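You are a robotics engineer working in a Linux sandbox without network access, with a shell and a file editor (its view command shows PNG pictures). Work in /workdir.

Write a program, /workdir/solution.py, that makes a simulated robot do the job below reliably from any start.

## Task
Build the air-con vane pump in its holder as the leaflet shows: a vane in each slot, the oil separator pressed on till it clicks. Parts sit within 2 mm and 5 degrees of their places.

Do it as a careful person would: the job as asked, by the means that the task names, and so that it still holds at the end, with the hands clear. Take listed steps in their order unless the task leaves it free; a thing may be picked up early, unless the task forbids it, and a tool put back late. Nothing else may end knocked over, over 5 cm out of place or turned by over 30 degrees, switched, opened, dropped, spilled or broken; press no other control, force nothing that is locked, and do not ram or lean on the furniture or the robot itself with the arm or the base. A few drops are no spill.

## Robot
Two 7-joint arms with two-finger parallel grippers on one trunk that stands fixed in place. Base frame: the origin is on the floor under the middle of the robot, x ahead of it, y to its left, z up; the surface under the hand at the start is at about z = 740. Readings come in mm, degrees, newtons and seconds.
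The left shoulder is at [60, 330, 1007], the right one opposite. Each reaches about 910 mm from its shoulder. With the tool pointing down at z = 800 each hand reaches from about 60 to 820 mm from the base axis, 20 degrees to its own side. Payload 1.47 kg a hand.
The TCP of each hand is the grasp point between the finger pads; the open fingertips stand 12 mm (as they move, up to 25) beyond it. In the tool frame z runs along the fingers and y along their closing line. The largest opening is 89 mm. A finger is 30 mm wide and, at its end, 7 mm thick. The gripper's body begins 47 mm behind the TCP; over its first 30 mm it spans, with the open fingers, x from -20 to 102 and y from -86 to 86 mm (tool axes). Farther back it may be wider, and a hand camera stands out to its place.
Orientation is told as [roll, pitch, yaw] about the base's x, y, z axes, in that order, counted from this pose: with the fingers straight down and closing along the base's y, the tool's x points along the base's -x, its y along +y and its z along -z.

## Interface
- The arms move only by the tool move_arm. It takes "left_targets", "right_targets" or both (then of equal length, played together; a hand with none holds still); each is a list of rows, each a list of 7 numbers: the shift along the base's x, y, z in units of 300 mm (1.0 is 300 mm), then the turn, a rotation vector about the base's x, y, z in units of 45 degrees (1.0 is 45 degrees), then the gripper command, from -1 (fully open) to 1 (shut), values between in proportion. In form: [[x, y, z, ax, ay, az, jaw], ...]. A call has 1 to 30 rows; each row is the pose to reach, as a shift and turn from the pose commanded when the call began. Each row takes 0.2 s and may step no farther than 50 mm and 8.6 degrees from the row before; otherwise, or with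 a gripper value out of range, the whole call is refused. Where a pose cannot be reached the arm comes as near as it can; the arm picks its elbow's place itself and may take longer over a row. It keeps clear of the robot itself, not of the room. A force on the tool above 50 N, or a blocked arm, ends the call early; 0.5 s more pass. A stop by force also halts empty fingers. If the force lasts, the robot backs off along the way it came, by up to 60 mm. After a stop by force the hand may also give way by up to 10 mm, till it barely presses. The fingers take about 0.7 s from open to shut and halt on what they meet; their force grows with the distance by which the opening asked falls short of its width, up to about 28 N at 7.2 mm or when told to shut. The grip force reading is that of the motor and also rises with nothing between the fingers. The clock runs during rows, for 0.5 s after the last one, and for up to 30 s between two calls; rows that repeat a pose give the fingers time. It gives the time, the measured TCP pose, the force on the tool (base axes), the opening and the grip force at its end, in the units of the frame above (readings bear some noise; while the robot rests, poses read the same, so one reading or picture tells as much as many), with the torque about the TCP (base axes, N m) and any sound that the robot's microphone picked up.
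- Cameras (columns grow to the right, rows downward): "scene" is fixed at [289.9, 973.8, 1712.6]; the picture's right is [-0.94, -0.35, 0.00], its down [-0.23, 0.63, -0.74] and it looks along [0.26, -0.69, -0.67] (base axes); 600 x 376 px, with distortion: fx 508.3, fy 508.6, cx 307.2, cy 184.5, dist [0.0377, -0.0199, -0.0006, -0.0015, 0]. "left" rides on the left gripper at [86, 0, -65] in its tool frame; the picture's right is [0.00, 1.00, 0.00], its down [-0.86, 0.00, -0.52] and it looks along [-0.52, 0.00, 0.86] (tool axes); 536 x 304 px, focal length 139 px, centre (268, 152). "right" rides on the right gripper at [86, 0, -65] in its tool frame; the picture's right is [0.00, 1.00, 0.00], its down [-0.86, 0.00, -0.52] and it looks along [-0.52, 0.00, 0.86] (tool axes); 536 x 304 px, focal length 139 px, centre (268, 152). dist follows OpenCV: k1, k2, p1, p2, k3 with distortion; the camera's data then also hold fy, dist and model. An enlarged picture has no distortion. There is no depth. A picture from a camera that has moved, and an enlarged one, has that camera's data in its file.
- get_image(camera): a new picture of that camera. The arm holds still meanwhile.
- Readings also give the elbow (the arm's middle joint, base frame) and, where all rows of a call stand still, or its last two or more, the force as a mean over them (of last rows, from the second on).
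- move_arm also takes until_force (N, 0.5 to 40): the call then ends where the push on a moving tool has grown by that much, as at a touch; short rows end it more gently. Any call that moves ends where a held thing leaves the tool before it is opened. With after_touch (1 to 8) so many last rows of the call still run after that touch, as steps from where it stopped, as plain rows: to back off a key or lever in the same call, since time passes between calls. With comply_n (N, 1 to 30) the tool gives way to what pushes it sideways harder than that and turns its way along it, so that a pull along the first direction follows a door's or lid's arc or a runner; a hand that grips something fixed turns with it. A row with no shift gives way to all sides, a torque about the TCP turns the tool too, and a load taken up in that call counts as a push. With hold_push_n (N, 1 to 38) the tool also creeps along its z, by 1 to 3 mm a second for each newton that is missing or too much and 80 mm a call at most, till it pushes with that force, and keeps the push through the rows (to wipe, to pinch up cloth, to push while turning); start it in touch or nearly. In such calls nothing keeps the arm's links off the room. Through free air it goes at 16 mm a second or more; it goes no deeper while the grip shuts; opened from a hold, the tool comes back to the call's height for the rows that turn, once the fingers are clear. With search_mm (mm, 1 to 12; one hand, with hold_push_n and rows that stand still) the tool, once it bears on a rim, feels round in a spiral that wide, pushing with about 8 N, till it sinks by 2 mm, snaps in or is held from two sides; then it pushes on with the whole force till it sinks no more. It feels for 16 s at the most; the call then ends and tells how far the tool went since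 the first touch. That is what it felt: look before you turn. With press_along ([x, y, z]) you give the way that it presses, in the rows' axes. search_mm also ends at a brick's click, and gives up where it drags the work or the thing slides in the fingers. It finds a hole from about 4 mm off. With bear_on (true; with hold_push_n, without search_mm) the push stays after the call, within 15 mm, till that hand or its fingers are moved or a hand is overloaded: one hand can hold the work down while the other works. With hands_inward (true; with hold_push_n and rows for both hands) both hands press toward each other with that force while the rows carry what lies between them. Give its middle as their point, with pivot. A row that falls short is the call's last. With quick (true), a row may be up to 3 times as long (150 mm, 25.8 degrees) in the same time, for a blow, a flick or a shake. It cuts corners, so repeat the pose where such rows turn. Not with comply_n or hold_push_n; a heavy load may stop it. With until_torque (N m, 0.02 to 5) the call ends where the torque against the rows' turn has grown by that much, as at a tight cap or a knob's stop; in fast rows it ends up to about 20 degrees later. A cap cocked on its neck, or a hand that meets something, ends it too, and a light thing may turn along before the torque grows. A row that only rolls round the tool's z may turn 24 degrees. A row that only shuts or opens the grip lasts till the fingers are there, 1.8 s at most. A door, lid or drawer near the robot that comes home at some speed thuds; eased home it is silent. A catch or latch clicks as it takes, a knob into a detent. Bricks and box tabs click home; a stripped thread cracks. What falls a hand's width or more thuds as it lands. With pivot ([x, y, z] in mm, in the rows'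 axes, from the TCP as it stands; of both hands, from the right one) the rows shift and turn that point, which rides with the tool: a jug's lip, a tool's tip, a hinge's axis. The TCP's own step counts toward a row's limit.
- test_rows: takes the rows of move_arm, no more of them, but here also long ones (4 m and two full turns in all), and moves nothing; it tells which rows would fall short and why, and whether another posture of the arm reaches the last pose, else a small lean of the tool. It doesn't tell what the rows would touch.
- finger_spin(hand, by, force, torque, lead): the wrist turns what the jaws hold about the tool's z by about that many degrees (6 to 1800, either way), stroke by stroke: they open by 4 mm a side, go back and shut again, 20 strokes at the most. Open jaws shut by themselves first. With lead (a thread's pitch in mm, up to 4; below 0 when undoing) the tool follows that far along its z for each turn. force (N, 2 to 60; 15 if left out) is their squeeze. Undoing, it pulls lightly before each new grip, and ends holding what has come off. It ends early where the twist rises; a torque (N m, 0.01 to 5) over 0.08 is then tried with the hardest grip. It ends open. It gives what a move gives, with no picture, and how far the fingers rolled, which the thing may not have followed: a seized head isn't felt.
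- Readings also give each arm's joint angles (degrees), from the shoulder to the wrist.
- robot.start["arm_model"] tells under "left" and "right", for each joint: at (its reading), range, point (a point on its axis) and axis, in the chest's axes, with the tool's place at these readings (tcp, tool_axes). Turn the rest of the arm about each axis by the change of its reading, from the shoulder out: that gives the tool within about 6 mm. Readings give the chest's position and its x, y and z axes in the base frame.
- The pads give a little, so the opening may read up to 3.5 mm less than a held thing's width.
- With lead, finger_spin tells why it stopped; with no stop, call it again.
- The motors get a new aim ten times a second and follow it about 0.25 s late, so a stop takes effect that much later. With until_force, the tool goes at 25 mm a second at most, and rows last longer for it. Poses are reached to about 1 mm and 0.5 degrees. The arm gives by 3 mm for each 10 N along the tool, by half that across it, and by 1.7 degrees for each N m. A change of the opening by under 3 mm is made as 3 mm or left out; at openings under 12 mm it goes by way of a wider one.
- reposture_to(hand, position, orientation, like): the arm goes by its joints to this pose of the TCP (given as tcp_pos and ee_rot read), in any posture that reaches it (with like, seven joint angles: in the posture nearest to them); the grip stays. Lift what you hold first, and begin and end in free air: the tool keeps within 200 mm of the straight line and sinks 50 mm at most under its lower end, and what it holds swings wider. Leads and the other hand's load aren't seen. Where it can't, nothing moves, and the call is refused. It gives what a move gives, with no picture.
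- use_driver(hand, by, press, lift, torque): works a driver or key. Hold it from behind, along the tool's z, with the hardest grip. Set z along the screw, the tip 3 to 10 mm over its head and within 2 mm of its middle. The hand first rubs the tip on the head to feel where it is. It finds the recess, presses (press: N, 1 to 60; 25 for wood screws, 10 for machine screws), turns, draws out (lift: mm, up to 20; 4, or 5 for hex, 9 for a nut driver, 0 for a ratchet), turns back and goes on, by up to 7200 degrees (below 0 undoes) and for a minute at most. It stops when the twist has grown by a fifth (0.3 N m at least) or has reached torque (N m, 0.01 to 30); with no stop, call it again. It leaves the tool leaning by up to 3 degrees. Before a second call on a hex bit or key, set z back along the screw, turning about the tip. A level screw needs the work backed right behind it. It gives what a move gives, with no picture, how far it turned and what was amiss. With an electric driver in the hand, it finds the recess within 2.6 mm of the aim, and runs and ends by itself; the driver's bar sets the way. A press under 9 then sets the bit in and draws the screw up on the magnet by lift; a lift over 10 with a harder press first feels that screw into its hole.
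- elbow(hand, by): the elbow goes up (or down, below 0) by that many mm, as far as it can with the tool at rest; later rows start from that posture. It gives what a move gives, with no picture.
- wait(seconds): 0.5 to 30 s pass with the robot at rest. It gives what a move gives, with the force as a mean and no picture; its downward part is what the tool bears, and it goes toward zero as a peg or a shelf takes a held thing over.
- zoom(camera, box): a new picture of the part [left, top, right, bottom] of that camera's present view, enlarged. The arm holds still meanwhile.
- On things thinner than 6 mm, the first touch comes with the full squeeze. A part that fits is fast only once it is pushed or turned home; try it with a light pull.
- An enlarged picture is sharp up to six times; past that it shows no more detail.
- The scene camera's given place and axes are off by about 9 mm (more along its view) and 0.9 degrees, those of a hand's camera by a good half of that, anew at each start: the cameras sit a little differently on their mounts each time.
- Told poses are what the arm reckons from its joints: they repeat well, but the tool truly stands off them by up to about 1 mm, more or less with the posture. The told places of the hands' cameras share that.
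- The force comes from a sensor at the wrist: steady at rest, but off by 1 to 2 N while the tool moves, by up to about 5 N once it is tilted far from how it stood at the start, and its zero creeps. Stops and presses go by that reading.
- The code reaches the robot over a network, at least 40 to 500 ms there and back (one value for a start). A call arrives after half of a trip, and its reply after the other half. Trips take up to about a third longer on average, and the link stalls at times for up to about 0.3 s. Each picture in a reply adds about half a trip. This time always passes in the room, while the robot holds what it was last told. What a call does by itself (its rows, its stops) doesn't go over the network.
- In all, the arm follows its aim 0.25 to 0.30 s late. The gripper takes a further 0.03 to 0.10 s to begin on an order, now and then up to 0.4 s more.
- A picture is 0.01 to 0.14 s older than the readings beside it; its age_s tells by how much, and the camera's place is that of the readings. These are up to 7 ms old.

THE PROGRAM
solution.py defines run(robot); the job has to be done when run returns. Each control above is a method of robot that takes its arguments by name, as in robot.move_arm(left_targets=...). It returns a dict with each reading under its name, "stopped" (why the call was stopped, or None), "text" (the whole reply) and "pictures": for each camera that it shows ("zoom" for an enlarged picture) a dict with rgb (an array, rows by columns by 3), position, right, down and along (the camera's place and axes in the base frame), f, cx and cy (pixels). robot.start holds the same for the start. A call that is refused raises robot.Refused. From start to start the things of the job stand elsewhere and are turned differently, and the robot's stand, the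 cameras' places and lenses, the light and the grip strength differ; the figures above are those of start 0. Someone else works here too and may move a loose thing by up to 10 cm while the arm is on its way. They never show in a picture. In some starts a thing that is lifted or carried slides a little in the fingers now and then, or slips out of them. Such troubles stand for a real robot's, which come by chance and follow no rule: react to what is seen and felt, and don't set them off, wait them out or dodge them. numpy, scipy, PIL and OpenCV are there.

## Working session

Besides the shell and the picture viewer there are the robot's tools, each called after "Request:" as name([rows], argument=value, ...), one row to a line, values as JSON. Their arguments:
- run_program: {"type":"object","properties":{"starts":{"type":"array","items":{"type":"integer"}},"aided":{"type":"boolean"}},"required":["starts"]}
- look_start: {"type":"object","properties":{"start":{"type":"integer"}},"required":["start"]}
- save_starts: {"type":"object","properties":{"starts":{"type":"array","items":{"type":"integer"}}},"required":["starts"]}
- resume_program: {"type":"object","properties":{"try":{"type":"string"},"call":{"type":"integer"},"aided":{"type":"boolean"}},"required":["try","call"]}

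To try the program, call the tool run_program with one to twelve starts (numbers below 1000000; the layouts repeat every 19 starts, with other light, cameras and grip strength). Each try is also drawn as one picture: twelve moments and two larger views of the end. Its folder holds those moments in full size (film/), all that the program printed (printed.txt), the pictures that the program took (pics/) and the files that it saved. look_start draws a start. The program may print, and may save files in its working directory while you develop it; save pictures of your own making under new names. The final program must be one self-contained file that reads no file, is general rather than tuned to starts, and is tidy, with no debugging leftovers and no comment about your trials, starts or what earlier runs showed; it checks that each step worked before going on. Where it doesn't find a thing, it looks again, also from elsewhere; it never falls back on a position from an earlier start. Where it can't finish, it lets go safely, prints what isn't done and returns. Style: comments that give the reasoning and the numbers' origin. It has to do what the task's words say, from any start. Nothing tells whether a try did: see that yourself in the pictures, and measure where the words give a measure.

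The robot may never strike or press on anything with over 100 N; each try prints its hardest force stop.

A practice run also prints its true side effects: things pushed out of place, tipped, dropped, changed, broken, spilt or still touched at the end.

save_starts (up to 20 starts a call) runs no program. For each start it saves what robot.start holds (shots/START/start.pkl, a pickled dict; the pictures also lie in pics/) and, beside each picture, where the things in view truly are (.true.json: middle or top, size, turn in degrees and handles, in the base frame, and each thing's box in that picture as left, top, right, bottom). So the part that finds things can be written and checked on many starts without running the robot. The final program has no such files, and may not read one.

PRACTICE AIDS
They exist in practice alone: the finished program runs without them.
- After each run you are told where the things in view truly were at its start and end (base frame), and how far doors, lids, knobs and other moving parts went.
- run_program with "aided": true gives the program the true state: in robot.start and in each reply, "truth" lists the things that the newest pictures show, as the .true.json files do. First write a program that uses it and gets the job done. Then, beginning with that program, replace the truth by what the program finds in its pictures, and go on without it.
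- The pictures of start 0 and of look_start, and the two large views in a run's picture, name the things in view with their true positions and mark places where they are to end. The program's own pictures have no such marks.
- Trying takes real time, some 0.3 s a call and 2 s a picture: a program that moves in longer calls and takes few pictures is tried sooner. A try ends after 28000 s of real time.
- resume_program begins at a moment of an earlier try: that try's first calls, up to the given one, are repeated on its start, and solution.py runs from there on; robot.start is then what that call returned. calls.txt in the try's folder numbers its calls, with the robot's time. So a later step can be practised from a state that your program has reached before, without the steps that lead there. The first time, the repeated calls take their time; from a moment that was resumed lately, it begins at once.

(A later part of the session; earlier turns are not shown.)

```bash
cd /workdir && cat src/a_geometry.py src/b_vision.py
```

```text
"""Builds the air-con vane pump in its holder, in the order of the leaflet:
two dowel pins, cylinder, rotor, five vanes, rear plate, oil separator.

Every part goes through the same cycle: find it, measure its pose by fitting the edges of its
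model to enlarged pictures of a hand camera, choose a hand and a grasp that suit both its present
and its final place, measure it again in the fingers, feel it home, and look whether it sits.

Lengths are in mm, angles in degrees, forces in N. A pose is a 4 x 4 matrix. The sizes of the
parts, the board and the gripper were measured in rectified pictures of the hand cameras.
"""
import itertools
import re

import cv2
import numpy as np
from scipy import ndimage
from scipy.spatial.transform import Rotation

UP = np.array([0.0, 0.0, 1.0])


class Trouble(Exception):
    """A step didn't work; the caller may try it another way."""


class Lost(Trouble):
    """The part isn't where it was thought to be."""


# ------------------------------------------------------------------------------------------------
# Poses
# ------------------------------------------------------------------------------------------------

def rot(vector):
    """Rotation matrix of a rotation vector."""
    return cv2.Rodrigues(np.radians(np.asarray(vector, float)))[0]


def rot_vector(matrix):
    return np.degrees(Rotation.from_matrix(matrix[:3, :3]).as_rotvec())


def pose(place=(0, 0, 0), axes=None):
    result = np.eye(4)
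    result[:3, 3] = place
    if axes is not None:
        result[:3, :3] = axes
    return result


def spun(angle):
    """Pose that is only turned about z."""
    return pose(axes=rot([0, 0, angle]))


def inverse(frame):
    return pose(-frame[:3, :3].T @ frame[:3, 3], frame[:3, :3].T)


def apply(frame, points):
    return np.asarray(points, float) @ frame[:3, :3].T + frame[:3, 3]


def shifted(frame, shift):
    return pose(frame[:3, 3] + shift, frame[:3, :3])


def raised(frame, height):
    return shifted(frame, height * UP)


def nudged(frame, change, about=(0, 0, 0)):
    """The frame shifted by change[:3] and turned by change[3:] about one of its own points."""
    pivot, axes = apply(frame, about), rot(change[3:6]) @ frame[:3, :3]
    return pose(pivot + change[:3] - axes @ about, axes)


def difference(goal, start):
    """The shift and the rotation vector that lead from one pose to another."""
    return np.r_[goal[:3, 3] - start[:3, 3], rot_vector(goal @ inverse(start))]


def length(vector):
    return float(np.linalg.norm(vector))


def unit(vectors):
    vectors = np.asarray(vectors, float)
    return vectors / np.maximum(np.linalg.norm(vectors, axis=-1, keepdims=True), 1e-9)


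def heading(angle):
    return np.array([np.cos(np.radians(angle)), np.sin(np.radians(angle)), 0.0])


def bearing(vector):
    return float(np.degrees(np.arctan2(vector[1], vector[0])))


def angle_between(first, second):
    return float(np.degrees(np.arccos(np.clip(unit(first) @ unit(second), -1, 1))))


def swing(first, second):
    """Rotation vector of the shortest turn from one direction to another."""
    return unit(np.cross(first, second)) * angle_between(first, second)


def wrapped(angle, period=360.0):
    return (angle + period / 2) % period - period / 2


# ------------------------------------------------------------------------------------------------
# Models: solids (for what hides or touches what) and edges (for fitting to pictures)
# ------------------------------------------------------------------------------------------------

class Round:
    """Upright round or oval cylinder."""

    def __init__(self, radius, bottom, top, at=(0, 0), radius_y=None):
        self.radius, self.bottom, self.top, self.at = radius, bottom, top, np.array(at, float)
        self.radius_y = radius_y or radius

    def distance(self, points):
        x, y = points[..., 0] - self.at[0], points[..., 1] - self.at[1]
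        across = np.hypot(x, y * (self.radius / self.radius_y)) - self.radius
        along = np.maximum(self.bottom - points[..., 2], points[..., 2] - self.top)
        return np.where((across > 0) & (along > 0), np.hypot(across, along), np.maximum(across, along))

    def edges(self, step):
        return np.vstack([circle(self.radius, z, self.at, self.radius_y, step) for z in (self.bottom, self.top)])


class Box:
    def __init__(self, x, y, z, frame=None):
        self.low, self.high = np.sort(np.array([x, y, z], float), axis=1).T
        self.frame = np.eye(4) if frame is None else frame

    def distance(self, points):
        local = apply(inverse(self.frame), points)
        out = np.maximum(self.low - local, local - self.high)
        return np.linalg.norm(np.maximum(out, 0), axis=-1) + np.minimum(out.max(axis=-1), 0)

    def corners(self):
        return apply(self.frame, list(itertools.product(*zip(self.low, self.high))))

    def edges(self, step):
        corners = self.corners()
        return np.vstack([segment(corners[i], corners[i | bit], step)
                          for i in range(8) for bit in (1, 2, 4) if not i & bit])


def circle(radius, z, at=(0, 0), radius_y=None, step=1.6):
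    """Samples of a level edge: rows of a point and the edge's direction there."""
    radius_y = radius_y or radius
    t = np.linspace(0, 2 * np.pi, max(20, int(2 * np.pi * radius / step)), endpoint=False)
    points = np.c_[at[0] + radius * np.cos(t), at[1] + radius_y * np.sin(t), np.full(len(t), z)]
    return np.c_[points, unit(np.c_[-radius * np.sin(t), radius_y * np.cos(t), 0 * t])]


def segment(start, end, step=1.2):
    start, end = np.array(start, float), np.array(end, float)
    count = max(3, int(length(end - start) / step))
    points = start + np.outer((np.arange(count) + 0.5) / count, end - start)
    return np.c_[points, np.tile(unit(end - start), (count, 1))]


def moved_edges(frame, edges):
    return np.c_[apply(frame, edges[:, :3]), edges[:, 3:] @ frame[:3, :3].T]


class Shape:
    """A rigid thing. `marks` are the edges that tell its turn about z, which repeats every
    `period` degrees; the outline of each of the `walls` depends on where it is seen from."""

    def __init__(self, solids, hollows=(), edges=(), marks=(), walls=(), period=None):
        self.solids, self.hollows, self.walls, self.period = solids, hollows, walls, period
        self.plain = np.vstack([np.empty((0, 6)), *edges])
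        self.marks = np.vstack([np.empty((0, 6)), *marks])
        self.points = np.vstack([self.plain, self.marks])[:, :3]
        self.middle = (self.points.min(axis=0) + self.points.max(axis=0)) / 2
        self.size = float(np.linalg.norm(self.points - self.middle, axis=1).max())

    def distance(self, points):
        result = np.min([solid.distance(points) for solid in self.solids], axis=0)
        for hollow in self.hollows:
            result = np.maximum(result, -hollow.distance(points))
        return result

    def edges(self, eye, kind="all"):
        if kind == "marks":
            return self.marks
        rows = [self.plain, self.marks] if kind == "all" else [self.plain]
        for wall in self.walls:
            to_eye = eye[:2] - wall.at
            if length(to_eye) > 2 * wall.radius:
                aside = np.degrees(np.arccos(wall.radius / length(to_eye)))
                for sign in (-1, 1):
                    foot = np.r_[wall.at, 0] + wall.radius * heading(bearing(to_eye) + sign * aside)
                    rows.append(segment(foot + (wall.bottom + 1) * UP, foot + (wall.top - 1) * UP))
        return np.vstack(rows)


# The pump's frame lies in the middle of the front head's top face. Its x runs through the two
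# pin holes, away from the robot. Each part's own frame lies in the middle of its underside.
BOARD_Z, TABLE_Z = -46.0, -58.0
BOARD_X, BOARD_Y = (-120.0, 180.0), (-275.0, 275.0)
PIN_HOLES = [(38.0, 0.0), (-38.0, 0.0)]
PIN_CUPS = [(-15.0, 115.0), (-70.0, 115.0)]
VANE_BLOCKS = [(-50.0, -100.0 - 38.0 * k) for k in range(5)]
SPARE_STAND = (105.0, 150.0)
SLOT_ANGLES = [72.0 * k for k in range(5)]


def countersunk(radius, z, at=(0, 0), chamfer=0.9):
    return np.vstack([circle(radius + chamfer, z, at), circle(radius, z - chamfer, at)])


def rotor_marks():
    """Each of the five slots is 4.5 wide, 5.7 at its chamfered mouth."""
    rows = []
    for angle, side in itertools.product(SLOT_ANGLES, (-1, 1)):
        slot = [segment([9.5, side * 2.85, 76], [24.5, side * 2.85, 76]),
                segment([9.5, side * 2.25, 75.4], [24.5, side * 2.25, 75.4]),
                segment([9.5, side * 2.25, 40], [24.5, side * 2.25, 40]),
                segment([24.9, side * 2.25, 41], [24.9, side * 2.25, 75], 3)]
        rows.append(moved_edges(spun(angle), np.vstack(slot)))
    return rows


HEAD = Shape(
    [Round(46, -16, 0), Round(35, BOARD_Z, -16)],
    [Round(7.2, -50, 5)] + [Round(3.2, -9, 5, at) for at in PIN_HOLES],
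    edges=[circle(46, -0.4), countersunk(7.2, 0)],
    marks=[countersunk(3.2, 0, at) for at in PIN_HOLES], period=180)
PIN = Shape(
    [Round(3, 0, 54)],
    edges=[circle(2.3, 54), circle(3, 53.2), circle(3, 0.8), circle(2.3, 0)], walls=[Round(3, 0, 54)])
CYLINDER = Shape(
    [Round(46, 0, 36)],
    [Round(25.6, -5, 41, radius_y=30.3)] + [Round(3.2, -5, 41, at) for at in PIN_HOLES],
    edges=[circle(45.7, 35.9), circle(46, 0.4, step=3)],
    marks=[circle(26.0, 36, radius_y=30.7)] + [countersunk(3.2, 36, at, 0.7) for at in PIN_HOLES],
    walls=[Round(46, 0, 36)], period=180)
ROTOR = Shape(
    [Round(7, 0, 94), Round(25, 40, 76)],
    [Box((9.4, 30), (-2.3, 2.3), (35, 80), spun(angle)) for angle in SLOT_ANGLES],
    edges=[circle(25, 76, step=1.2), circle(25, 40, step=2), circle(5.8, 94), circle(7, 92.8), circle(7, 1.2)],
    marks=rotor_marks(), walls=[Round(7, 0, 40), Round(25, 40, 76), Round(7, 76, 94)], period=72)
VANE_BOX = Box((-7.5, 7.5), (-2, 2), (0, 35.5))
VANE = Shape([VANE_BOX], edges=[Box((-7.35, 7.35), (-1.9, 1.9), (0.2, 35.3)).edges(0.9)])
PLATE = Shape(
    [Round(46, 0, 12), Round(16, 12, 26)],
    [Round(7.2, -5, 31)] + [Round(3.2, -5, 31, at) for at in PIN_HOLES],
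    edges=[circle(45.8, 11.8), circle(46, 0.4, step=3), circle(15.8, 25.9), circle(16, 12), circle(7.1, 26)],
    marks=[circle(3.0, 12, at) for at in PIN_HOLES], walls=[Round(46, 0, 12), Round(16, 12, 26)], period=180)
SEPARATOR = Shape(
    [Round(20, 0, 25), Round(17, 25, 28), Round(5, 28, 36)],
    [Round(16.2, -5, 14), Round(3, 30, 41)],
    edges=[circle(20, 0.3), circle(16.5, 0), circle(20, 25), circle(17, 28), circle(4.9, 35.9), circle(3, 36)],
    walls=[Round(20, 0, 25), Round(5, 28, 36)])
CUP = Shape([Round(11.5, 0, 16)], [Round(3.5, 0, 21)], edges=[circle(11.5, 16, step=1)])
BLOCK_BOX = Box((-13.1, 13.1), (-7.1, 7.1), (0, 10))
BLOCK = Shape([BLOCK_BOX], [Box((-8, 8), (-2.5, 2.5), (0, 15))], edges=[BLOCK_BOX.edges(1.2)])
ROW_BOXES = [Box((-13.1, 13.1), (-7.1, 7.1), (0, 10), pose([*spot, BOARD_Z]) @ spun(90)) for spot in VANE_BLOCKS]
ROW = Shape(ROW_BOXES, edges=[box.edges(2) for box in ROW_BOXES])
STAND = Shape([Round(15.5, 0, 40)], [Round(7.4, 0, 45)], edges=[circle(15.5, 40), circle(15.5, 0)])
BOARD_BOX = Box(BOARD_X, BOARD_Y, (TABLE_Z, BOARD_Z))
BOARD = Shape([BOARD_BOX], edges=[BOARD_BOX.edges(6)])
# The leaflet leans back from just behind the board.
LEAFLET_BOX = Box((0, 60), (-225, 225), (0, 340), pose([192, 0, TABLE_Z], rot([0, 37, 0])))
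LEAFLET = Shape([LEAFLET_BOX], edges=[LEAFLET_BOX.edges(15)])
# A partition stands along the table's right edge and goes on past the robot's shoulder.
PARTITION_BOX = Box((-1000, 500), (-600, -570), (TABLE_Z, 700))
PARTITION = Shape([PARTITION_BOX], edges=[PARTITION_BOX.edges(300)])
# The part of the table where loose things can lie.
TABLE_BOX = Box((-385, 420), (-500, 560), (TABLE_Z - 60, TABLE_Z))
TABLE = Shape([TABLE_BOX], edges=[TABLE_BOX.edges(200)])


class Thing:
    def __init__(self, name, shape, frame=None):
        self.name, self.shape, self.pose = name, shape, frame

    def middle(self):
        return apply(self.pose, self.shape.middle)

    def points(self):
        return apply(self.pose, self.shape.points)

    def distance(self, points):
        return self.shape.distance(apply(inverse(self.pose), points))


def turned_like(shape, frame, model):
    """Of the poses that the shape can't tell from this one, the nearest to the model."""
    period = 180 if shape is VANE else shape.period or 0.01
    return frame @ spun(period * round(bearing(frame[:3, :3].T @ model[:3, 0]) / period))


def end_for_end(shape, frame):
    """A pin or vane is the same at both ends."""
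    return frame @ pose(2 * shape.middle[2] * UP, rot([0, 180, 0]))


def first_hits(things, starts, direction):
    """Where rays from these points meet the first thing. Each step is as long as the free room."""
    points = np.array(starts, float)
    for _ in range(70):
        room = np.min([thing.distance(points) for thing in things], axis=0)
        points += direction * np.where(room > 0.01, np.maximum(room, 1.5), room)[..., None]
    return points


def move_all(things, frame):
    """Moves the things as one body, till the first one has this pose."""
    move = frame @ inverse(things[0].pose)
    for thing in things:
        thing.pose = move @ thing.pose


# The gripper, in the tool frame.
WIDEST = 88.8


def fingertip(gap):
    """How far the fingertips stand beyond the TCP. They ride on links of 55 mm, which point
    straight ahead at an opening of 18 mm (found by touching the table)."""
    return 25.2 - 55 + np.sqrt(55 ** 2 - ((gap - 18) / 2) ** 2)


def gripper_boxes(gap):
    tip, boxes = fingertip(gap), []
    for side in (-1, 1):
        for half_width, outer, back, front in ((15, 7, 40, 0), (8, 14, 40, 7), (15, 22, 56, 38),
                                               (9, 32, 70, 50), (9, 44, 100, 57)):
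            boxes.append(Box((-half_width, half_width), (side * gap / 2, side * (gap / 2 + outer)),
                             (tip - back, tip - front)))
    body = Box((-34, 34), (-55, 55), (-160, -46))
    back_box = Box((-64, -34), (-25, 25), (-128, -78))
    wrist = Box((-48, 48), (-48, 48), (-290, -160))
    camera = Box((34, 115), (-22, 22), (-125, -54))
    return boxes + [body, back_box, wrist, camera]


def gripper(tool, gap):
    boxes = gripper_boxes(gap)
    outline = [np.c_[box.corners(), np.zeros((8, 3))] for box in boxes]
    outline += [boxes[0].edges(5), boxes[5].edges(5)]
    return Thing("gripper", Shape(boxes, edges=outline), tool)


def clearance(mover, things, enough=30.0):
    """Least distance between one thing and some others; from `enough` on it isn't told exactly."""
    least, own = enough, mover.points()
    low, high = own.min(axis=0) - enough, own.max(axis=0) + enough
    for thing in things:
        theirs = thing.points()
        if (theirs.min(axis=0) > high).any() or (theirs.max(axis=0) < low).any():
            continue
        least = min(least, thing.distance(own).min(), mover.distance(theirs[::2]).min())
    return least


# ------------------------------------------------------------------------------------------------
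# Measuring poses in pictures
# ------------------------------------------------------------------------------------------------

# A hand camera's nominal place on the tool; its true place is measured at the start.
NOMINAL_MOUNT = pose([86.3, 0, -64.6], rot([0, -31.15, 0]) @ rot([0, 0, 90]))
PICTURE, FOCAL = np.array([536.0, 304.0]), 138.8
# Nothing but the camera's own housing is nearer to it than this.
OWN_HOUSING = 45.0
RAY_STEPS = np.cumsum(np.minimum(0.9 * 1.13 ** np.arange(52), 3.0))

# ln(R/G) and ln(G/B) of the things in view, counted from grey; shade hardly changes them.
GREY, BRASS, WOOD, RED = range(4)
COLOURS = np.array([[0.0, 0.0], [0.15, 0.53], [0.13, 0.245], [0.555, 0.145]], np.float32)


def tints(rgb):
    tone = np.log(cv2.GaussianBlur(rgb.astype(np.float32), (0, 0), 0.8) + 8)
    return tone[..., :2] - tone[..., 1:]


class View:
    """A picture of a hand camera, with the tool's pose and opening at that moment."""

    def __init__(self, picture, arm):
        self.rgb, self.f = picture["rgb"], picture["f"]
        self.centre = np.array([picture["cx"], picture["cy"]]) - 0.5
        self.arm, self.gap = arm, arm.gap
        # The camera's axes are told more finely than the tool's angles.
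        axes = Rotation.from_matrix(np.c_[picture["right"], picture["down"], picture["along"]])
        self.tool = pose(arm.tool[:3, 3], axes.as_matrix() @ NOMINAL_MOUNT[:3, :3].T)
        # On a log scale an edge is as strong in the shade as in the light.
        self.tone = np.log(cv2.GaussianBlur(self.rgb.astype(np.float32), (0, 0), 0.7) + 25)
        self.slopes = [cv2.Sobel(self.tone, cv2.CV_32F, *order) / 8 for order in ((1, 0), (0, 1))]
        self.grain = max(float(np.median(np.linalg.norm(self.slopes[0], axis=2))), 0.006)
        self.edge_maps = {}

    def camera(self):
        return self.tool @ self.arm.mount

    def pixels(self, seen):
        """Columns and rows of points that are given in the camera's frame."""
        return self.centre + self.f * seen[..., :2] / np.maximum(seen[..., 2:], 1.0)

    def project(self, points):
        return self.pixels(apply(inverse(self.camera()), points))

    def on_level(self, pixels, height):
        """Where the rays through these pixels meet a level plane."""
        camera, slopes = self.camera(), (np.asarray(pixels, float) - self.centre) / self.f
        rays = np.concatenate([slopes, np.ones_like(slopes[..., :1])], axis=-1) @ camera[:3, :3].T
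        return camera[:3, 3] + rays * (height - camera[2, 3]) / np.minimum(rays[..., 2:], -0.05)

    def outline(self, things):
        """Mask of the pixels that these things cover."""
        mask = np.zeros(self.rgb.shape[:2], np.uint8)
        for thing in things:
            for solid in thing.shape.solids:
                seen = apply(inverse(self.camera()) @ thing.pose, solid.edges(3)[:, :3])
                pixels = self.pixels(seen[seen[:, 2] > OWN_HOUSING])
                if len(pixels):
                    cv2.fillConvexPoly(mask, cv2.convexHull(np.round(pixels).astype(np.int32)), 1)
        return mask > 0

    def colours(self):
        """For each pixel the nearest of the COLOURS."""
        tint = tints(self.rgb) - self.arm.cast
        return np.linalg.norm(tint[:, :, None] - COLOURS, axis=3).argmin(axis=2)

    def inside(self, pixels, border=4):
        return ((pixels > border) & (pixels < PICTURE - 1 - border)).all(axis=-1)

    def between_fingers(self):
        """The point midway between the open fingers, in the camera's frame. Their outer edges stand
        dark against the table, 52 mm to either side and 15 mm toward the camera."""
        ticks, edges = np.arange(-5, 5, 0.05), []
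        for side in (-1, 1):
            points = [[[15, side * 52 + tick, z] for tick in ticks] for z in range(-4, 9)]
            where = self.project(apply(self.tool, points)).astype(np.float32)
            profile = cv2.remap(self.tone, where[..., 0], where[..., 1], cv2.INTER_LINEAR).mean(axis=(0, 2))
            edges.append(ticks[np.argmax(side * ndimage.gaussian_filter1d(profile, 4, order=1))])
        return apply(inverse(self.arm.mount), [15, np.mean(edges), 2])

    def edge_map(self, tolerance):
        """For eight directions: whether an edge of that direction lies near each pixel."""
        if tolerance not in self.edge_maps:
            across = [heading(22.5 * k) for k in range(8)]
            slope = np.array([np.linalg.norm(self.slopes[0] * n[0] + self.slopes[1] * n[1], axis=2)
                              for n in across], np.float32)
            strength = slope ** 2 / (slope ** 2 + (5 * self.grain) ** 2) * (slope / (slope.max(axis=0) + 1e-6)) ** 6
            self.edge_maps[tolerance] = ndimage.gaussian_filter(
                ndimage.maximum_filter(strength, (1, tolerance, tolerance)), (0, tolerance / 3, tolerance / 3))
        return self.edge_maps[tolerance]

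    def nearest_edges(self, pixels, normals, reach):
        """Looks along each normal for the picture's edge: how far off it is, and how clear."""
        steps = np.arange(-reach - 2, reach + 2.01, 0.5)
        line = pixels[:, None] + steps[None, :, None] * normals[:, None]
        along = normals[:, None, ::-1] * [1, -1]
        profile = 0
        for aside in (-1.5, 0, 1.5):
            where = (line + aside * along).astype(np.float32)
            profile = profile + cv2.remap(self.tone, where[..., 0], where[..., 1], cv2.INTER_LINEAR,
                                          borderMode=cv2.BORDER_REPLICATE)
        slope = np.linalg.norm(ndimage.gaussian_filter1d(profile, 1.2, axis=1, order=1), axis=2) * 2 / 3
        clear = slope ** 2 / (slope ** 2 + (4 * self.grain) ** 2)
        peak = np.zeros(slope.shape, bool)
        peak[:, 3:-3] = (slope[:, 3:-3] >= slope[:, 2:-4]) & (slope[:, 3:-3] > slope[:, 4:-2])
        merit = peak * clear * slope ** 0.3 * np.exp(-0.5 * (steps / reach) ** 2)
        row, best = np.arange(len(pixels)), np.clip(merit.argmax(axis=1), 1, len(steps) - 2)
        before, at, after = (slope[row, best + k] for k in (-1, 0, 1))
        offset = steps[best] + np.clip(0.25 * (before - after) / np.minimum(before - 2 * at + after, -1e-9), -0.5, 0.5)
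        return offset, peak[row, best] * clear[row, best]


def hidden(eye, points, things):
    """Which of the points can't be seen from the eye: each ray is walked through the solids."""
    result = np.zeros(len(points), bool)
    if not len(points):
        return result
    rays = points[:, None] + unit(eye - points)[:, None] * RAY_STEPS[None, :, None]
    rays[RAY_STEPS > np.linalg.norm(eye - points, axis=1)[:, None] - OWN_HOUSING] = 1e4
    for thing in things:
        near = (np.linalg.norm(rays - thing.middle(), axis=2) < thing.shape.size + 2) & ~result[:, None]
        if near.any():
            result[np.nonzero(near)[0][thing.distance(rays[near]) < -0.3]] = True
    return result


def visible_edges(view, thing, others=(), kind="all", most=700):
    """The thing's edges, in its own frame, that the view should show."""
    eye = view.camera()[:3, 3]
    edges = thing.shape.edges(apply(inverse(thing.pose), eye), kind)
    edges = edges[::1 + len(edges) // most]
    edges = edges[view.inside(view.project(apply(thing.pose, edges[:, :3])))]
    blockers = [thing, gripper(view.tool, view.gap), *(other for other in others if other is not thing)]
    return edges[~hidden(eye, apply(thing.pose, edges[:, :3]), blockers)]


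def edge_normals(view, seen_from, edges):
    pixels = view.pixels(apply(seen_from, edges[:, :3]))
    along = unit(view.pixels(apply(seen_from, edges[:, :3] + 0.1 * edges[:, 3:])) - pixels)
    return pixels, along[:, ::-1] * [1, -1]


def edge_score(view, frame, edges, shifts, tolerance):
    """For each shift of the frame: the sum of the picture's edge strength along these edges."""
    if not len(edges):
        return np.zeros(len(shifts))
    normals = edge_normals(view, inverse(view.camera()) @ frame, edges)[1]
    direction = np.round(np.degrees(np.arctan2(normals[:, 1], normals[:, 0])) / 22.5).astype(int) % 8
    pixels = view.project(apply(frame, edges[:, :3])[None] + shifts[:, None])
    column, row = np.moveaxis(np.clip(np.round(pixels), 0, PICTURE - 1).astype(int), -1, 0)
    return (view.edge_map(tolerance)[direction, row, column] * view.inside(pixels)).sum(axis=1)


def scan(views, shape, frames, span, others=(), kind="plain", step=1.5, plane=((1, 0, 0), (0, 1, 0))):
    """Slides each frame over a square, level unless another plane is given. Gives (score, best
    place) for each, best first."""
    ticks = np.arange(-(span // step), span // step + 1) * step
    shifts = np.array(list(itertools.product(ticks, ticks))) @ np.array(plane, float)
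    found = []
    for frame in frames:
        total, count = np.zeros(len(shifts)), 0
        for view in views:
            edges = visible_edges(view, Thing("", shape, frame), others, kind, most=300)
            scale = view.f / length(apply(frame, shape.middle) - view.camera()[:3, 3])
            total += edge_score(view, frame, edges, shifts, 1 + 2 * max(1, int(round(0.6 * step * scale))))
            count += len(edges)
        found.append((total.max() / (count + 10), shifted(frame, shifts[total.argmax()])))
    return sorted(found, key=lambda entry: -entry[0])


def best_turn(views, shape, frame, others=()):
    """The frame, turned about its z till the shape's marks lie on edges."""
    if not shape.period:
        return frame
    turns = [frame @ spun(angle) for angle in np.arange(0, shape.period, 2.5)]
    return scan(views, shape, turns, 0, others, "marks", step=1.0)[0][1]


def fit_edges(terms, sigma, reaches):
    """Least squares on the distances between model edges and picture edges.

    Each term is (view, edges, function from the unknowns to the model's pose in the camera's
    frame). The unknowns start at 0 and are expected within sigma. The search for edges narrows
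    by `reaches` (pixels). Gives the unknowns and the share of the edges that the pictures confirm."""
    sigma = np.array(sigma, float)
    x, free = np.zeros(len(sigma)), np.nonzero(sigma)[0]
    terms = [term for term in terms if len(term[1]) > 5]
    if not terms:
        return x, 0.0
    for reach in reaches:
        found = []
        for view, edges, place in terms:
            pixels, normals = edge_normals(view, place(x), edges)
            offset, clear = view.nearest_edges(pixels, normals, reach)
            found.append((pixels + offset[:, None] * normals, normals, clear * view.inside(pixels)))
        clear = np.concatenate([entry[2] for entry in found])

        def misses(values):
            return np.concatenate([((view.pixels(apply(place(values), edges[:, :3])) - goal) * normals).sum(axis=1)
                                   for (view, edges, place), (goal, normals, _) in zip(terms, found)])

        miss = misses(x)
        slopes = np.zeros((len(miss), len(free)))
        for column, index in enumerate(free):
            slopes[:, column] = (misses(x + 0.01 * np.eye(len(x))[index]) - miss) / 0.01
        for _ in range(4):
            # Neighbouring samples err alike, so each counts only in part against the expectation.
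            weight = 0.3 * clear / (1 + (miss / (0.4 * reach)) ** 2) ** 2
            step = -np.linalg.solve(slopes.T @ (slopes * weight[:, None]) + np.diag(sigma[free] ** -2),
                                    slopes.T @ (weight * miss) + x[free] / sigma[free] ** 2)
            x[free] += step
            miss = miss + slopes @ step
    return x, float(np.mean(clear * (np.abs(miss) < 1.0)))


def refine(views, things, sigma, others=(), reaches=(6, 4, 3, 2, 1.5, 1.5), axes=None, pivot=None):
    """Moves the things, as one body, onto their edges. sigma holds three shifts and three turns,
    along `axes` (the base's unless given) and about the pivot (the first thing's middle unless
    given). Gives the first thing's new pose and the confirmed share."""
    first, axes = things[0], np.eye(3) if axes is None else axes

    def moved(x):
        return nudged(first.pose, np.r_[axes @ x[:3], axes @ x[3:]], first.shape.middle if pivot is None else pivot)

    terms = []
    for view, thing in itertools.product(views, things):
        edges = visible_edges(view, thing, {*others, *things})
        edges = moved_edges(inverse(first.pose) @ thing.pose, edges)
        terms.append((view, edges, lambda x, to_camera=inverse(view.camera()): to_camera @ moved(x)))
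    x, share = fit_edges(terms, sigma, reaches)
    return moved(x), share


def confirmed(view, frame, edges, reach=2):
    """The share of these edges that the picture shows within `reach` pixels of where they should be."""
    if not len(edges):
        return 0.0
    pixels, normals = edge_normals(view, inverse(view.camera()) @ frame, edges)
    offset, clear = view.nearest_edges(pixels, normals, reach)
    return float(np.mean(clear * (np.abs(offset) < reach)))
```

```bash
cd /workdir && cat src/c_arm.py src/d_find.py
```

```text
# ------------------------------------------------------------------------------------------------
# One arm
# ------------------------------------------------------------------------------------------------

FINGERS_DOWN = np.diag([-1.0, 1.0, -1.0])
# From the arm model: the links' lengths, the angle by which the forearm's axis droops under the
# line from elbow to wrist, and the wrist's place behind the TCP and beside the tool's axis.
UPPER_ARM, FOREARM, DROOP, WRIST_BACK, WRIST_ASIDE = 297.7, 351.2, 12.7, 247.0, 76.0
# The wrist's turn is counted from where the camera faces the elbow. The joint ends at 5 and 355
# degrees; near there, and with a straight wrist, the arm would swing its elbow far out.
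TURN_RANGE, LEAST_BEND = (16.0, 344.0), 12.0
# The elbow's housing stands out this far from the joint's middle.
ELBOW_RADIUS = 90.0
# A hand keeps this far from where the other one waits: each camera stands out by 115 mm.
HANDS_APART = 240.0


def tool_axes(yaw, lean=(0, 0, 0)):
    return rot(lean) @ rot([0, 0, yaw]) @ FINGERS_DOWN


def lean_and_yaw(tool):
    lean = swing(-UP, tool[:3, 2])
    return lean, bearing(-(rot(-lean) @ tool[:3, 0]))


class Arm:
    def __init__(self, robot, side):
        self.robot, self.side, self.sign = robot, side, 1 if side == "left" else -1
        self.shoulder = np.array([60.0, 330.0 * self.sign, 1007.0])
        self.model = robot.start["arm_model"][side]
        self.mount, self.cast = NOMINAL_MOUNT, np.zeros(2, np.float32)
        self.held, self.grasp, self.width = None, None, 0.0
        self.home, self.keep_out, self.parked, self.heard_click = None, None, False, False
        self.read(robot.start)
        self.aim, self.jaw = self.tool, 1 - 2 * min(self.gap / WIDEST, 1)

    def read(self, reply):
        def value(name):
            return np.array(reply[f"{self.side}_{name}"], float)

        angles = Rotation.from_euler("xyz", value("ee_rot"), degrees=True).as_matrix()
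        self.tool = pose(value("tcp_pos"), angles @ FINGERS_DOWN)
        self.force, self.torque = value("force"), value("wrist_torque")
        self.gap, self.joints = float(value("finger_gap")), value("joint angles")
        self.stopped = reply["stopped"]
        self.heard_click |= bool(re.search("heard.*(snap|click)", reply["text"]))
        if self.held:
            self.held.pose = self.tool @ self.grasp

    def rest(self, seconds=0.5):
        self.read(self.robot.wait(seconds=seconds))

    # What the arm can reach

    def posture(self, tool):
        """With the elbow at its highest: how much farther the arm reaches, the wrist's turn and its bend."""
        axes, back = tool[:3, :3], tool[:3, 3] - WRIST_BACK * tool[:3, 2] - self.shoulder
        forearm = back @ axes
        for _ in range(3):
            span = back - WRIST_ASIDE * (axes[:, :2] @ forearm[:2]) / max(length(forearm[:2]), 1e-6)
            far, level = length(span), length(span[:2])
            at_wrist = np.arccos(min((far ** 2 + FOREARM ** 2 - UPPER_ARM ** 2) / (2 * far * FOREARM), 1))
            pitch = np.arctan2(span[2], level) - at_wrist - np.radians(DROOP)
            forearm = np.array([*(span[:2] * np.cos(pitch) / level), np.sin(pitch)]) @ axes
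        return UPPER_ARM + FOREARM - far, self.sign * bearing(-forearm) % 360, np.degrees(np.arccos(forearm[2]))

    def wrist_turn(self, tool):
        return self.posture(tool)[1]

    def strain(self, tool):
        """What this pose costs: nothing in the middle of the joints' ranges, endless beyond them."""
        spare, turn, bend = self.posture(tool)
        apart = min(length((tool[:3, 3] - back * tool[:3, 2] - self.keep_out)[:2]) for back in (0, WRIST_BACK))
        if spare < 8 or not TURN_RANGE[0] < turn < TURN_RANGE[1] or bend < LEAST_BEND or apart < HANDS_APART:
            return np.inf
        return (0.6 * max(30 - spare, 0) + 0.02 * max(150 - spare, 0) + 0.3 * max(abs(turn - 180) - 135, 0)
                + 0.8 * max(32 - bend, 0))

    def reaches(self, tool):
        return self.strain(tool) < 14

    # Moving

    def send(self, changes, **options):
        """One call of move_arm; each change is a shift and a rotation vector."""
        rows = [[*(change[:3] / 300), *(change[3:] / 45), self.jaw] for change in changes]
        self.read(self.robot.move_arm(**{f"{self.side}_targets": np.array(rows).tolist()}, **options))

    def play(self, frames, **options):
        """Goes through these tool poses; tells whether it came to the last."""
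        for first in range(0, len(frames), 30):
            part = frames[first:first + 30]
            self.send([difference(frame, self.aim) for frame in part], **options)
            self.aim = part[-1]
            miss = difference(self.aim, self.tool)
            if self.stopped or length(miss[:3]) > 3 + 0.8 * length(self.force) or length(miss[3:]) > 3:
                self.aim = self.tool
                return False
        return True

    def straight(self, goal, step=25.0, **options):
        change = difference(goal, self.aim)
        count = int(max(length(change[:3]) / step, length(change[3:]) / 6)) + 1
        return self.play([nudged(self.aim, change * (k + 1) / count) for k in range(count)], **options)

    def settle(self, goal, within=0.3):
        """Takes out what the joints' friction leaves of a move's error."""
        for _ in range(3):
            miss = difference(goal, self.tool)
            if length(miss[:3]) < within and length(miss[3:]) < 0.35:
                break
            self.aim = self.tool
            self.straight(goal)
        self.aim = goal

    def feel(self, height, force):
        """Goes straight down to that height, or till the push has grown by that force."""
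        line = self.aim
        arrived = self.straight(raised(line, height - line[2, 3]), step=4, until_force=force)
        if not arrived:
            self.aim = raised(line, self.tool[2, 3] - line[2, 3])
        return arrived

    def press(self, line, done):
        """Presses down along the line through this pose, harder and harder till done() says so.

        Under a push the arm sags by about 0.9 mm for each newton, slides outward by 0.24 mm and
        leans by 0.065 degrees. That is allowed for, and the rest is taken out between the steps.
        The tool yields to sideways forces, as the board would slide at about 20 N."""
        outward = heading(bearing(line[:3, 3] - self.shoulder))
        drift = np.r_[0.24 * outward, 0.065 * np.cross(outward, UP)]
        total, last, result = np.zeros(6), 0, False
        for force in (5, 9, 13, 17, 21, 25, 29, 33, 36, 38, 38):
            miss = difference(line, self.tool) + np.r_[0.4 * self.force, 0, 0, 0]
            step = 0.6 * miss * [1, 1, 0, 1, 1, 1] - (force - last) * drift
            self.send([step * share for share in (0.3, 0.6, 0.8, 1, 1, 1)], hold_push_n=force, press_along=[0, 0, -1])
            total, last = total + step, force
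            note("press", force, difference(self.tool, line), self.force, self.stopped)
            result = done()
            if result or self.stopped:
                break
        if self.stopped:
            total, last = np.zeros(6), 0
        relief = np.r_[0.9 * last * UP, 0, 0, 0] - total
        self.send([relief * k / 5 for k in range(1, 6)] + [relief + np.r_[12 * UP, 0, 0, 0]])
        self.aim = self.tool
        return result

    def sweep(self, start, goal):
        """Poses from start to goal that go round the gap in the last joint's range."""
        (lean_0, yaw_0), (lean_1, yaw_1) = lean_and_yaw(start), lean_and_yaw(goal)
        about = self.sign * (self.wrist_turn(goal) - 180 - self.joints[6])
        turn = about + wrapped(yaw_1 - yaw_0 - about)
        shift = goal[:3, 3] - start[:3, 3]
        # A row may go 50 mm and 8.6 degrees; the first and last two are shorter, to spare the grip.
        count = int(max(length(shift) / 42, (abs(turn) + length(lean_1 - lean_0)) / 8.2)) + 1
        paces = np.array([0.35, 0.7] + [1.0] * max(count - 2, 0) + [0.7, 0.35])
        return [pose(start[:3, 3] + shift * share, tool_axes(yaw_0 + turn * share, lean_0 + (lean_1 - lean_0) * share))
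                for share in np.cumsum(paces) / paces.sum()]

    # The elbow

    def chain(self, joints):
        """By the arm model: a point on each joint's axis, the axes, and the tool's pose."""
        frame, points, axes = pose(self.robot.start["chest position"]), [], []
        for point, axis, angle in zip(self.model["point"], self.model["axis"], joints - self.model["at"]):
            points.append(apply(frame, point))
            axes.append(frame[:3, :3] @ axis)
            turn = rot(angle * np.array(axis))
            frame = frame @ pose(point - turn @ point, turn)
        return np.array(points), np.array(axes), frame @ pose(self.model["tcp"], np.transpose(self.model["tool_axes"]))

    def foresee(self, joints, frames, partition):
        """The arm follows tool poses with the least motion of its joints, so its elbow drifts. Gives
        what that would cost from this posture on, and the elbow's least room to the partition."""
        low, high = np.array(self.model["range"]).T
        elbows, spare = [], []
        for frame in frames:
            for _ in range(2):
                points, axes, tool = self.chain(joints)
                rates = np.c_[np.radians(np.cross(axes, tool[:3, 3] - points)), axes].T
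                joints = joints + np.clip(np.linalg.pinv(rates) @ difference(frame, tool), -20, 20)
            elbows.append(points[3])
            spare.append(np.minimum(joints - low, high - joints).min())
        room = partition.distance(np.array(elbows)).min() - ELBOW_RADIUS
        # All grasps are planned for an elbow in the upright plane through shoulder and wrist.
        aside = abs((points[3] - points[0]) @ heading(bearing(points[5] - points[0]) + 90))
        return aside + 3 * max(60 - room, 0) + 8 * max(10 - min(spare), 0), room

    def elbow_swing(self, way):
        """The postures that the arm passes, 9 degrees apart, as its elbow swings with the tool at rest."""
        joints, step = self.joints, way * np.eye(7)[2]
        low, high = np.array(self.model["range"]).T
        postures = []
        while len(postures) < 40 and (joints > low + 2).all() and (joints < high - 2).all():
            postures.append(joints)
            points, axes, _ = self.chain(joints)
            # Seven joints and six ways to move the tool leave one blend that doesn't move it.
            blend = np.linalg.svd(np.c_[axes, np.cross(points, axes) / 500].T)[2][-1]
            step = 3 * blend * np.sign(blend @ step)
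            joints = joints + step
        return postures[3::3]

    def ready_elbow(self, frames, partition):
        """Swings the elbow to where it is best placed for going through these poses, if that gains
        enough. It goes in stages of 27 degrees, so that the tool strays by no more than 5 mm."""
        cost, stages = self.foresee(self.joints, frames, partition)[0], []
        least = cost - 40
        for way in (1, -1) if cost > 60 else ():
            postures = self.elbow_swing(way)
            for k, joints in enumerate(postures):
                cost = self.foresee(joints, frames, partition)[0] + k
                if cost < least:
                    least, stages = cost, postures[k % 3:k + 1:3]
        place = self.aim[:3, 3].tolist()
        angles = Rotation.from_matrix(self.aim[:3, :3] @ FINGERS_DOWN).as_euler("xyz", degrees=True).tolist()
        for joints in stages:
            try:
                self.read(self.robot.reposture_to(hand=self.side, position=place, orientation=angles, like=joints.tolist()))
            except self.robot.Refused:
                break
            self.aim = self.tool

    def cross(self, frames, partition):
        """Goes through these poses, of which the first is the present one. Where the elbow would
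        come near the partition on the way, it stops halfway and swings it in once more."""
        self.ready_elbow(frames, partition)
        if self.foresee(self.joints, frames, partition)[1] < 25 and len(frames) > 4:
            half = len(frames) // 2
            return self.cross(frames[:half + 1], partition) and self.cross(frames[half:], partition)
        return self.play(frames)

    # The fingers

    def open_to(self, gap):
        jaw = 1 - 2 * gap / WIDEST
        if jaw != self.jaw:
            self.jaw = jaw
            self.play([self.aim])

    def check_grip(self):
        if self.held and self.gap < self.width - 2.5:
            part, self.held = self.held, None
            raise Lost(f"the {part.name} has slipped out of the fingers")

    # Looking

    def look(self, points=None, margin=0.0, box=None):
        """An enlarged picture of these points and `margin` mm around them, or of a box of pixels."""
        self.rest()
        if box is None:
            seen = apply(inverse(self.tool @ self.mount), points)
            depth = np.maximum(seen[:, 2:], 20)
            pixels, around = PICTURE / 2 + FOCAL * seen[:, :2] / depth, FOCAL * margin / depth
            low, high = (pixels - around).min(axis=0), (pixels + around).max(axis=0)
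            # Enlarged pictures gain detail up to six times.
            half = PICTURE / 2 * np.clip(((high - low) / PICTURE).max(), 1 / 6, 0.9)
            middle = np.clip((low + high) / 2, half, PICTURE - half)
            box = [*(middle - half), *(middle + half)]
        reply = self.robot.zoom(camera=self.side, box=[float(edge) for edge in box])
        return View(reply["pictures"]["zoom"], self)


# ------------------------------------------------------------------------------------------------
# Recognising loose parts
# ------------------------------------------------------------------------------------------------

# The turns from upright in which each part can lie at rest. The separator can also lie on its
# nipple and shoulder.
RESTING = {PIN: [(90, 0, 0), (0, 0, 0)], CYLINDER: [(0, 0, 0)], ROTOR: [(0, 0, 0), (90, 0, 0)],
           VANE: [(90, 0, 0), (0, 90, 0), (0, 0, 0)], PLATE: [(0, 0, 0)],
           SEPARATOR: [(0, 0, 0), (90, 0, 0), (148, 0, 0)]}
SMALL = (PIN, VANE)


def tilt_of(frame):
    return angle_between(frame[:3, 2], UP)


def patches(mask, least):
    """The mask's connected patches of at least so many pixels, largest first."""
    labels, count = ndimage.label(cv2.morphologyEx(mask.astype(np.uint8), cv2.MORPH_OPEN, np.ones((2, 2))))
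    sizes = np.bincount(labels.ravel(), minlength=count + 1)[1:]
    return [labels == 1 + index for index in np.argsort(-sizes) if sizes[index] >= least]


def board_outline(views, height):
    """Middle, sorted side lengths and heading of the short side of the red board, or None."""
    points = []
    for view in views:
        for patch in patches(view.colours() == RED, 300)[:3]:
            points.append(view.on_level(np.argwhere(patch)[:, ::-1], height)[:, :2])
    if not points:
        return None
    points = np.vstack(points)
    points = points[np.linalg.norm(points - np.median(points, axis=0), axis=1) < 480]
    if not len(points):
        return None
    middle, sides, angle = cv2.minAreaRect(points.astype(np.float32))
    return np.r_[middle, height], np.sort(sides), wrapped(angle + 90 * (sides[0] > sides[1]), 180)


def laid_down(shape, axes, point, height):
    """Pose of a shape with these axes whose middle is over the point and which rests at that height."""
    place = point - axes @ shape.middle
    return pose([place[0], place[1], height - (shape.points @ axes[2]).min()], axes)


def resting_poses(things, shape, view, pixel):
    """The ways in which the shape could lie where the view shows something at this pixel."""
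    eye = view.camera()[:3, 3]
    behind = first_hits(things, eye, unit(view.on_level(pixel, 0) - eye))
    spot = view.on_level(pixel, behind[2] + (4 if shape in SMALL else 20))
    radius = 0.9 * shape.middle[2] if shape in SMALL else shape.solids[0].radius
    ring = np.array([heading(angle) for angle in range(0, 360, 15)])
    grounds = first_hits(things, spot + max(radius, 16) * ring + 20 * UP, -UP)[:, 2]
    levels = {round(level) for level in np.percentile(grounds, (15, 50, 85), method="nearest")}
    options = []
    for turn in RESTING[shape]:
        yaws = range(0, 180 if shape in SMALL else 360, 15) if any(turn) or shape is VANE else [0]
        options += [(rot([0, 0, yaw]) @ rot(turn), level) for yaw in yaws for level in levels]
    # A part may also lean on a step, which then lies between one and two radii from its low side.
    if shape in SMALL:
        for way, step, low in zip(ring, grounds - np.roll(grounds, 12), np.roll(grounds, 12)):
            if 3 < step < 1.2 * radius:
                lean = np.degrees(np.arcsin(step / (1.7 * radius)))
                options.append((rot([0, 0, bearing(way) + 90]) @ rot([90 - lean, 0, 0]), low))
    elif shape is not ROTOR and 3 < np.ptp(grounds):
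        step = min(np.ptp(grounds), BOARD_Z - TABLE_Z)
        uphill = unit((np.minimum(grounds, grounds.min() + step) - grounds.min()) @ ring)
        options.append((rot(np.degrees(np.arcsin(step / (1.35 * radius))) * np.cross(uphill, UP)), grounds.min()))
    frames = []
    for axes, level in options:
        frame = laid_down(shape, axes, spot, level)
        # Mostly the top faces stand out: the bright sides mirror the board.
        seen_at = (apply(frame, shape.middle)[2] + apply(frame, shape.points)[:, 2].max()) / 2
        frames.append(laid_down(shape, axes, view.on_level(pixel, seen_at), level))
    return frames


def right_way_round(views, frame, others):
    """The rotor's body fits either way round. Its shaft is 22 mm longer at the lower end."""
    def long_end(way):
        shares = []
        for view in views:
            edges = visible_edges(view, Thing("", ROTOR, way), others)
            shares.append(confirmed(view, way, edges[edges[:, 2] < 20], 5))
        return np.mean(shares)

    flipped = frame @ pose([0, 0, 40 + 76], rot([180, 0, 0]))
    note("ends", long_end(frame), long_end(flipped))
    return flipped if long_end(flipped) > long_end(frame) + 0.15 else frame


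def fit_loose(views, part, others, room):
    """Fits the part from its rough pose; gives the share of its edges that are confirmed."""
    shape = part.shape
    part.pose = best_turn(views, shape, part.pose, others)
    part.pose, share = refine(views, [part], [4, 4, 2, 5, 5, 5], others, reaches=(10, 7, 5, 3, 2))
    if shape is ROTOR and tilt_of(part.pose) > 45:
        part.pose = right_way_round(views, part.pose, others)
    # One picture tells height and tilt poorly. But nothing leans by only a few degrees on a flat
    # top, and the part has to bear on what is under it.
    upward = part.pose[2, :3]
    flats = [UP, unit(upward * [1, 1, 0])] if shape is not VANE else [*np.eye(3), *-np.eye(3)]
    flat = max(flats, key=lambda candidate: candidate @ upward)
    is_flat = angle_between(flat, upward) < (7 if shape in SMALL else 3.5)
    if is_flat:
        part.pose = nudged(part.pose, np.r_[0, 0, 0, swing(part.pose[:3, :3] @ flat, UP)], shape.middle)
    points = part.points()[::3]
    afloat = (points[:, 2] - first_hits(others + room, points + 2 * UP, -UP)[:, 2]).min()
    if abs(afloat) < 5:
        ray = part.middle() - views[0].camera()[:3, 3]
        part.pose = shifted(part.pose, -afloat * ray / ray[2])
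    part.pose = best_turn(views, shape, part.pose, others)
    part.pose, share = refine(views, [part], [2, 2, 0.3, 0, 0, 3] if is_flat else [2, 2, 0.7, 2, 2, 2], others)
    return share


def recognise(view, pixel, shapes, things, room):
    """Which of the shapes lies at this pixel: (merit, thing), or None. The merit is the confirmed
    share of its edges, lessened as far as the colours disagree with its outline."""
    colours, grey = view.colours(), view.rgb.mean(axis=2)
    free = ~view.outline([*things, gripper(view.tool, view.gap)])
    best = None
    for shape in shapes:
        own = colours == (BRASS if shape is SEPARATOR else GREY)
        if shape is VANE:
            own &= grey < np.median(grey)
        frames = resting_poses(things + room, shape, view, pixel)
        for _, frame in scan([view], shape, frames, 0.4 * shape.size + 6, things, step=2.0)[:3]:
            thing = Thing("", shape, frame)
            share = fit_loose([view], thing, things, room)
            covered = view.outline([thing]) & free
            if covered.sum() < 0.4 * view.outline([thing]).sum() + 1 or clearance(thing, things) < -2.5:
                continue
            around = ndimage.binary_dilation(covered, iterations=12) & ~ndimage.binary_dilation(covered, iterations=3)
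            spill = (own & around & free).sum() / max((around & free).sum(), 1)
            merit = share * min(own[covered].mean() / 0.35, 1) * (1 - spill)
            if best is None or merit > best[0]:
                best = merit, thing
    return best
```

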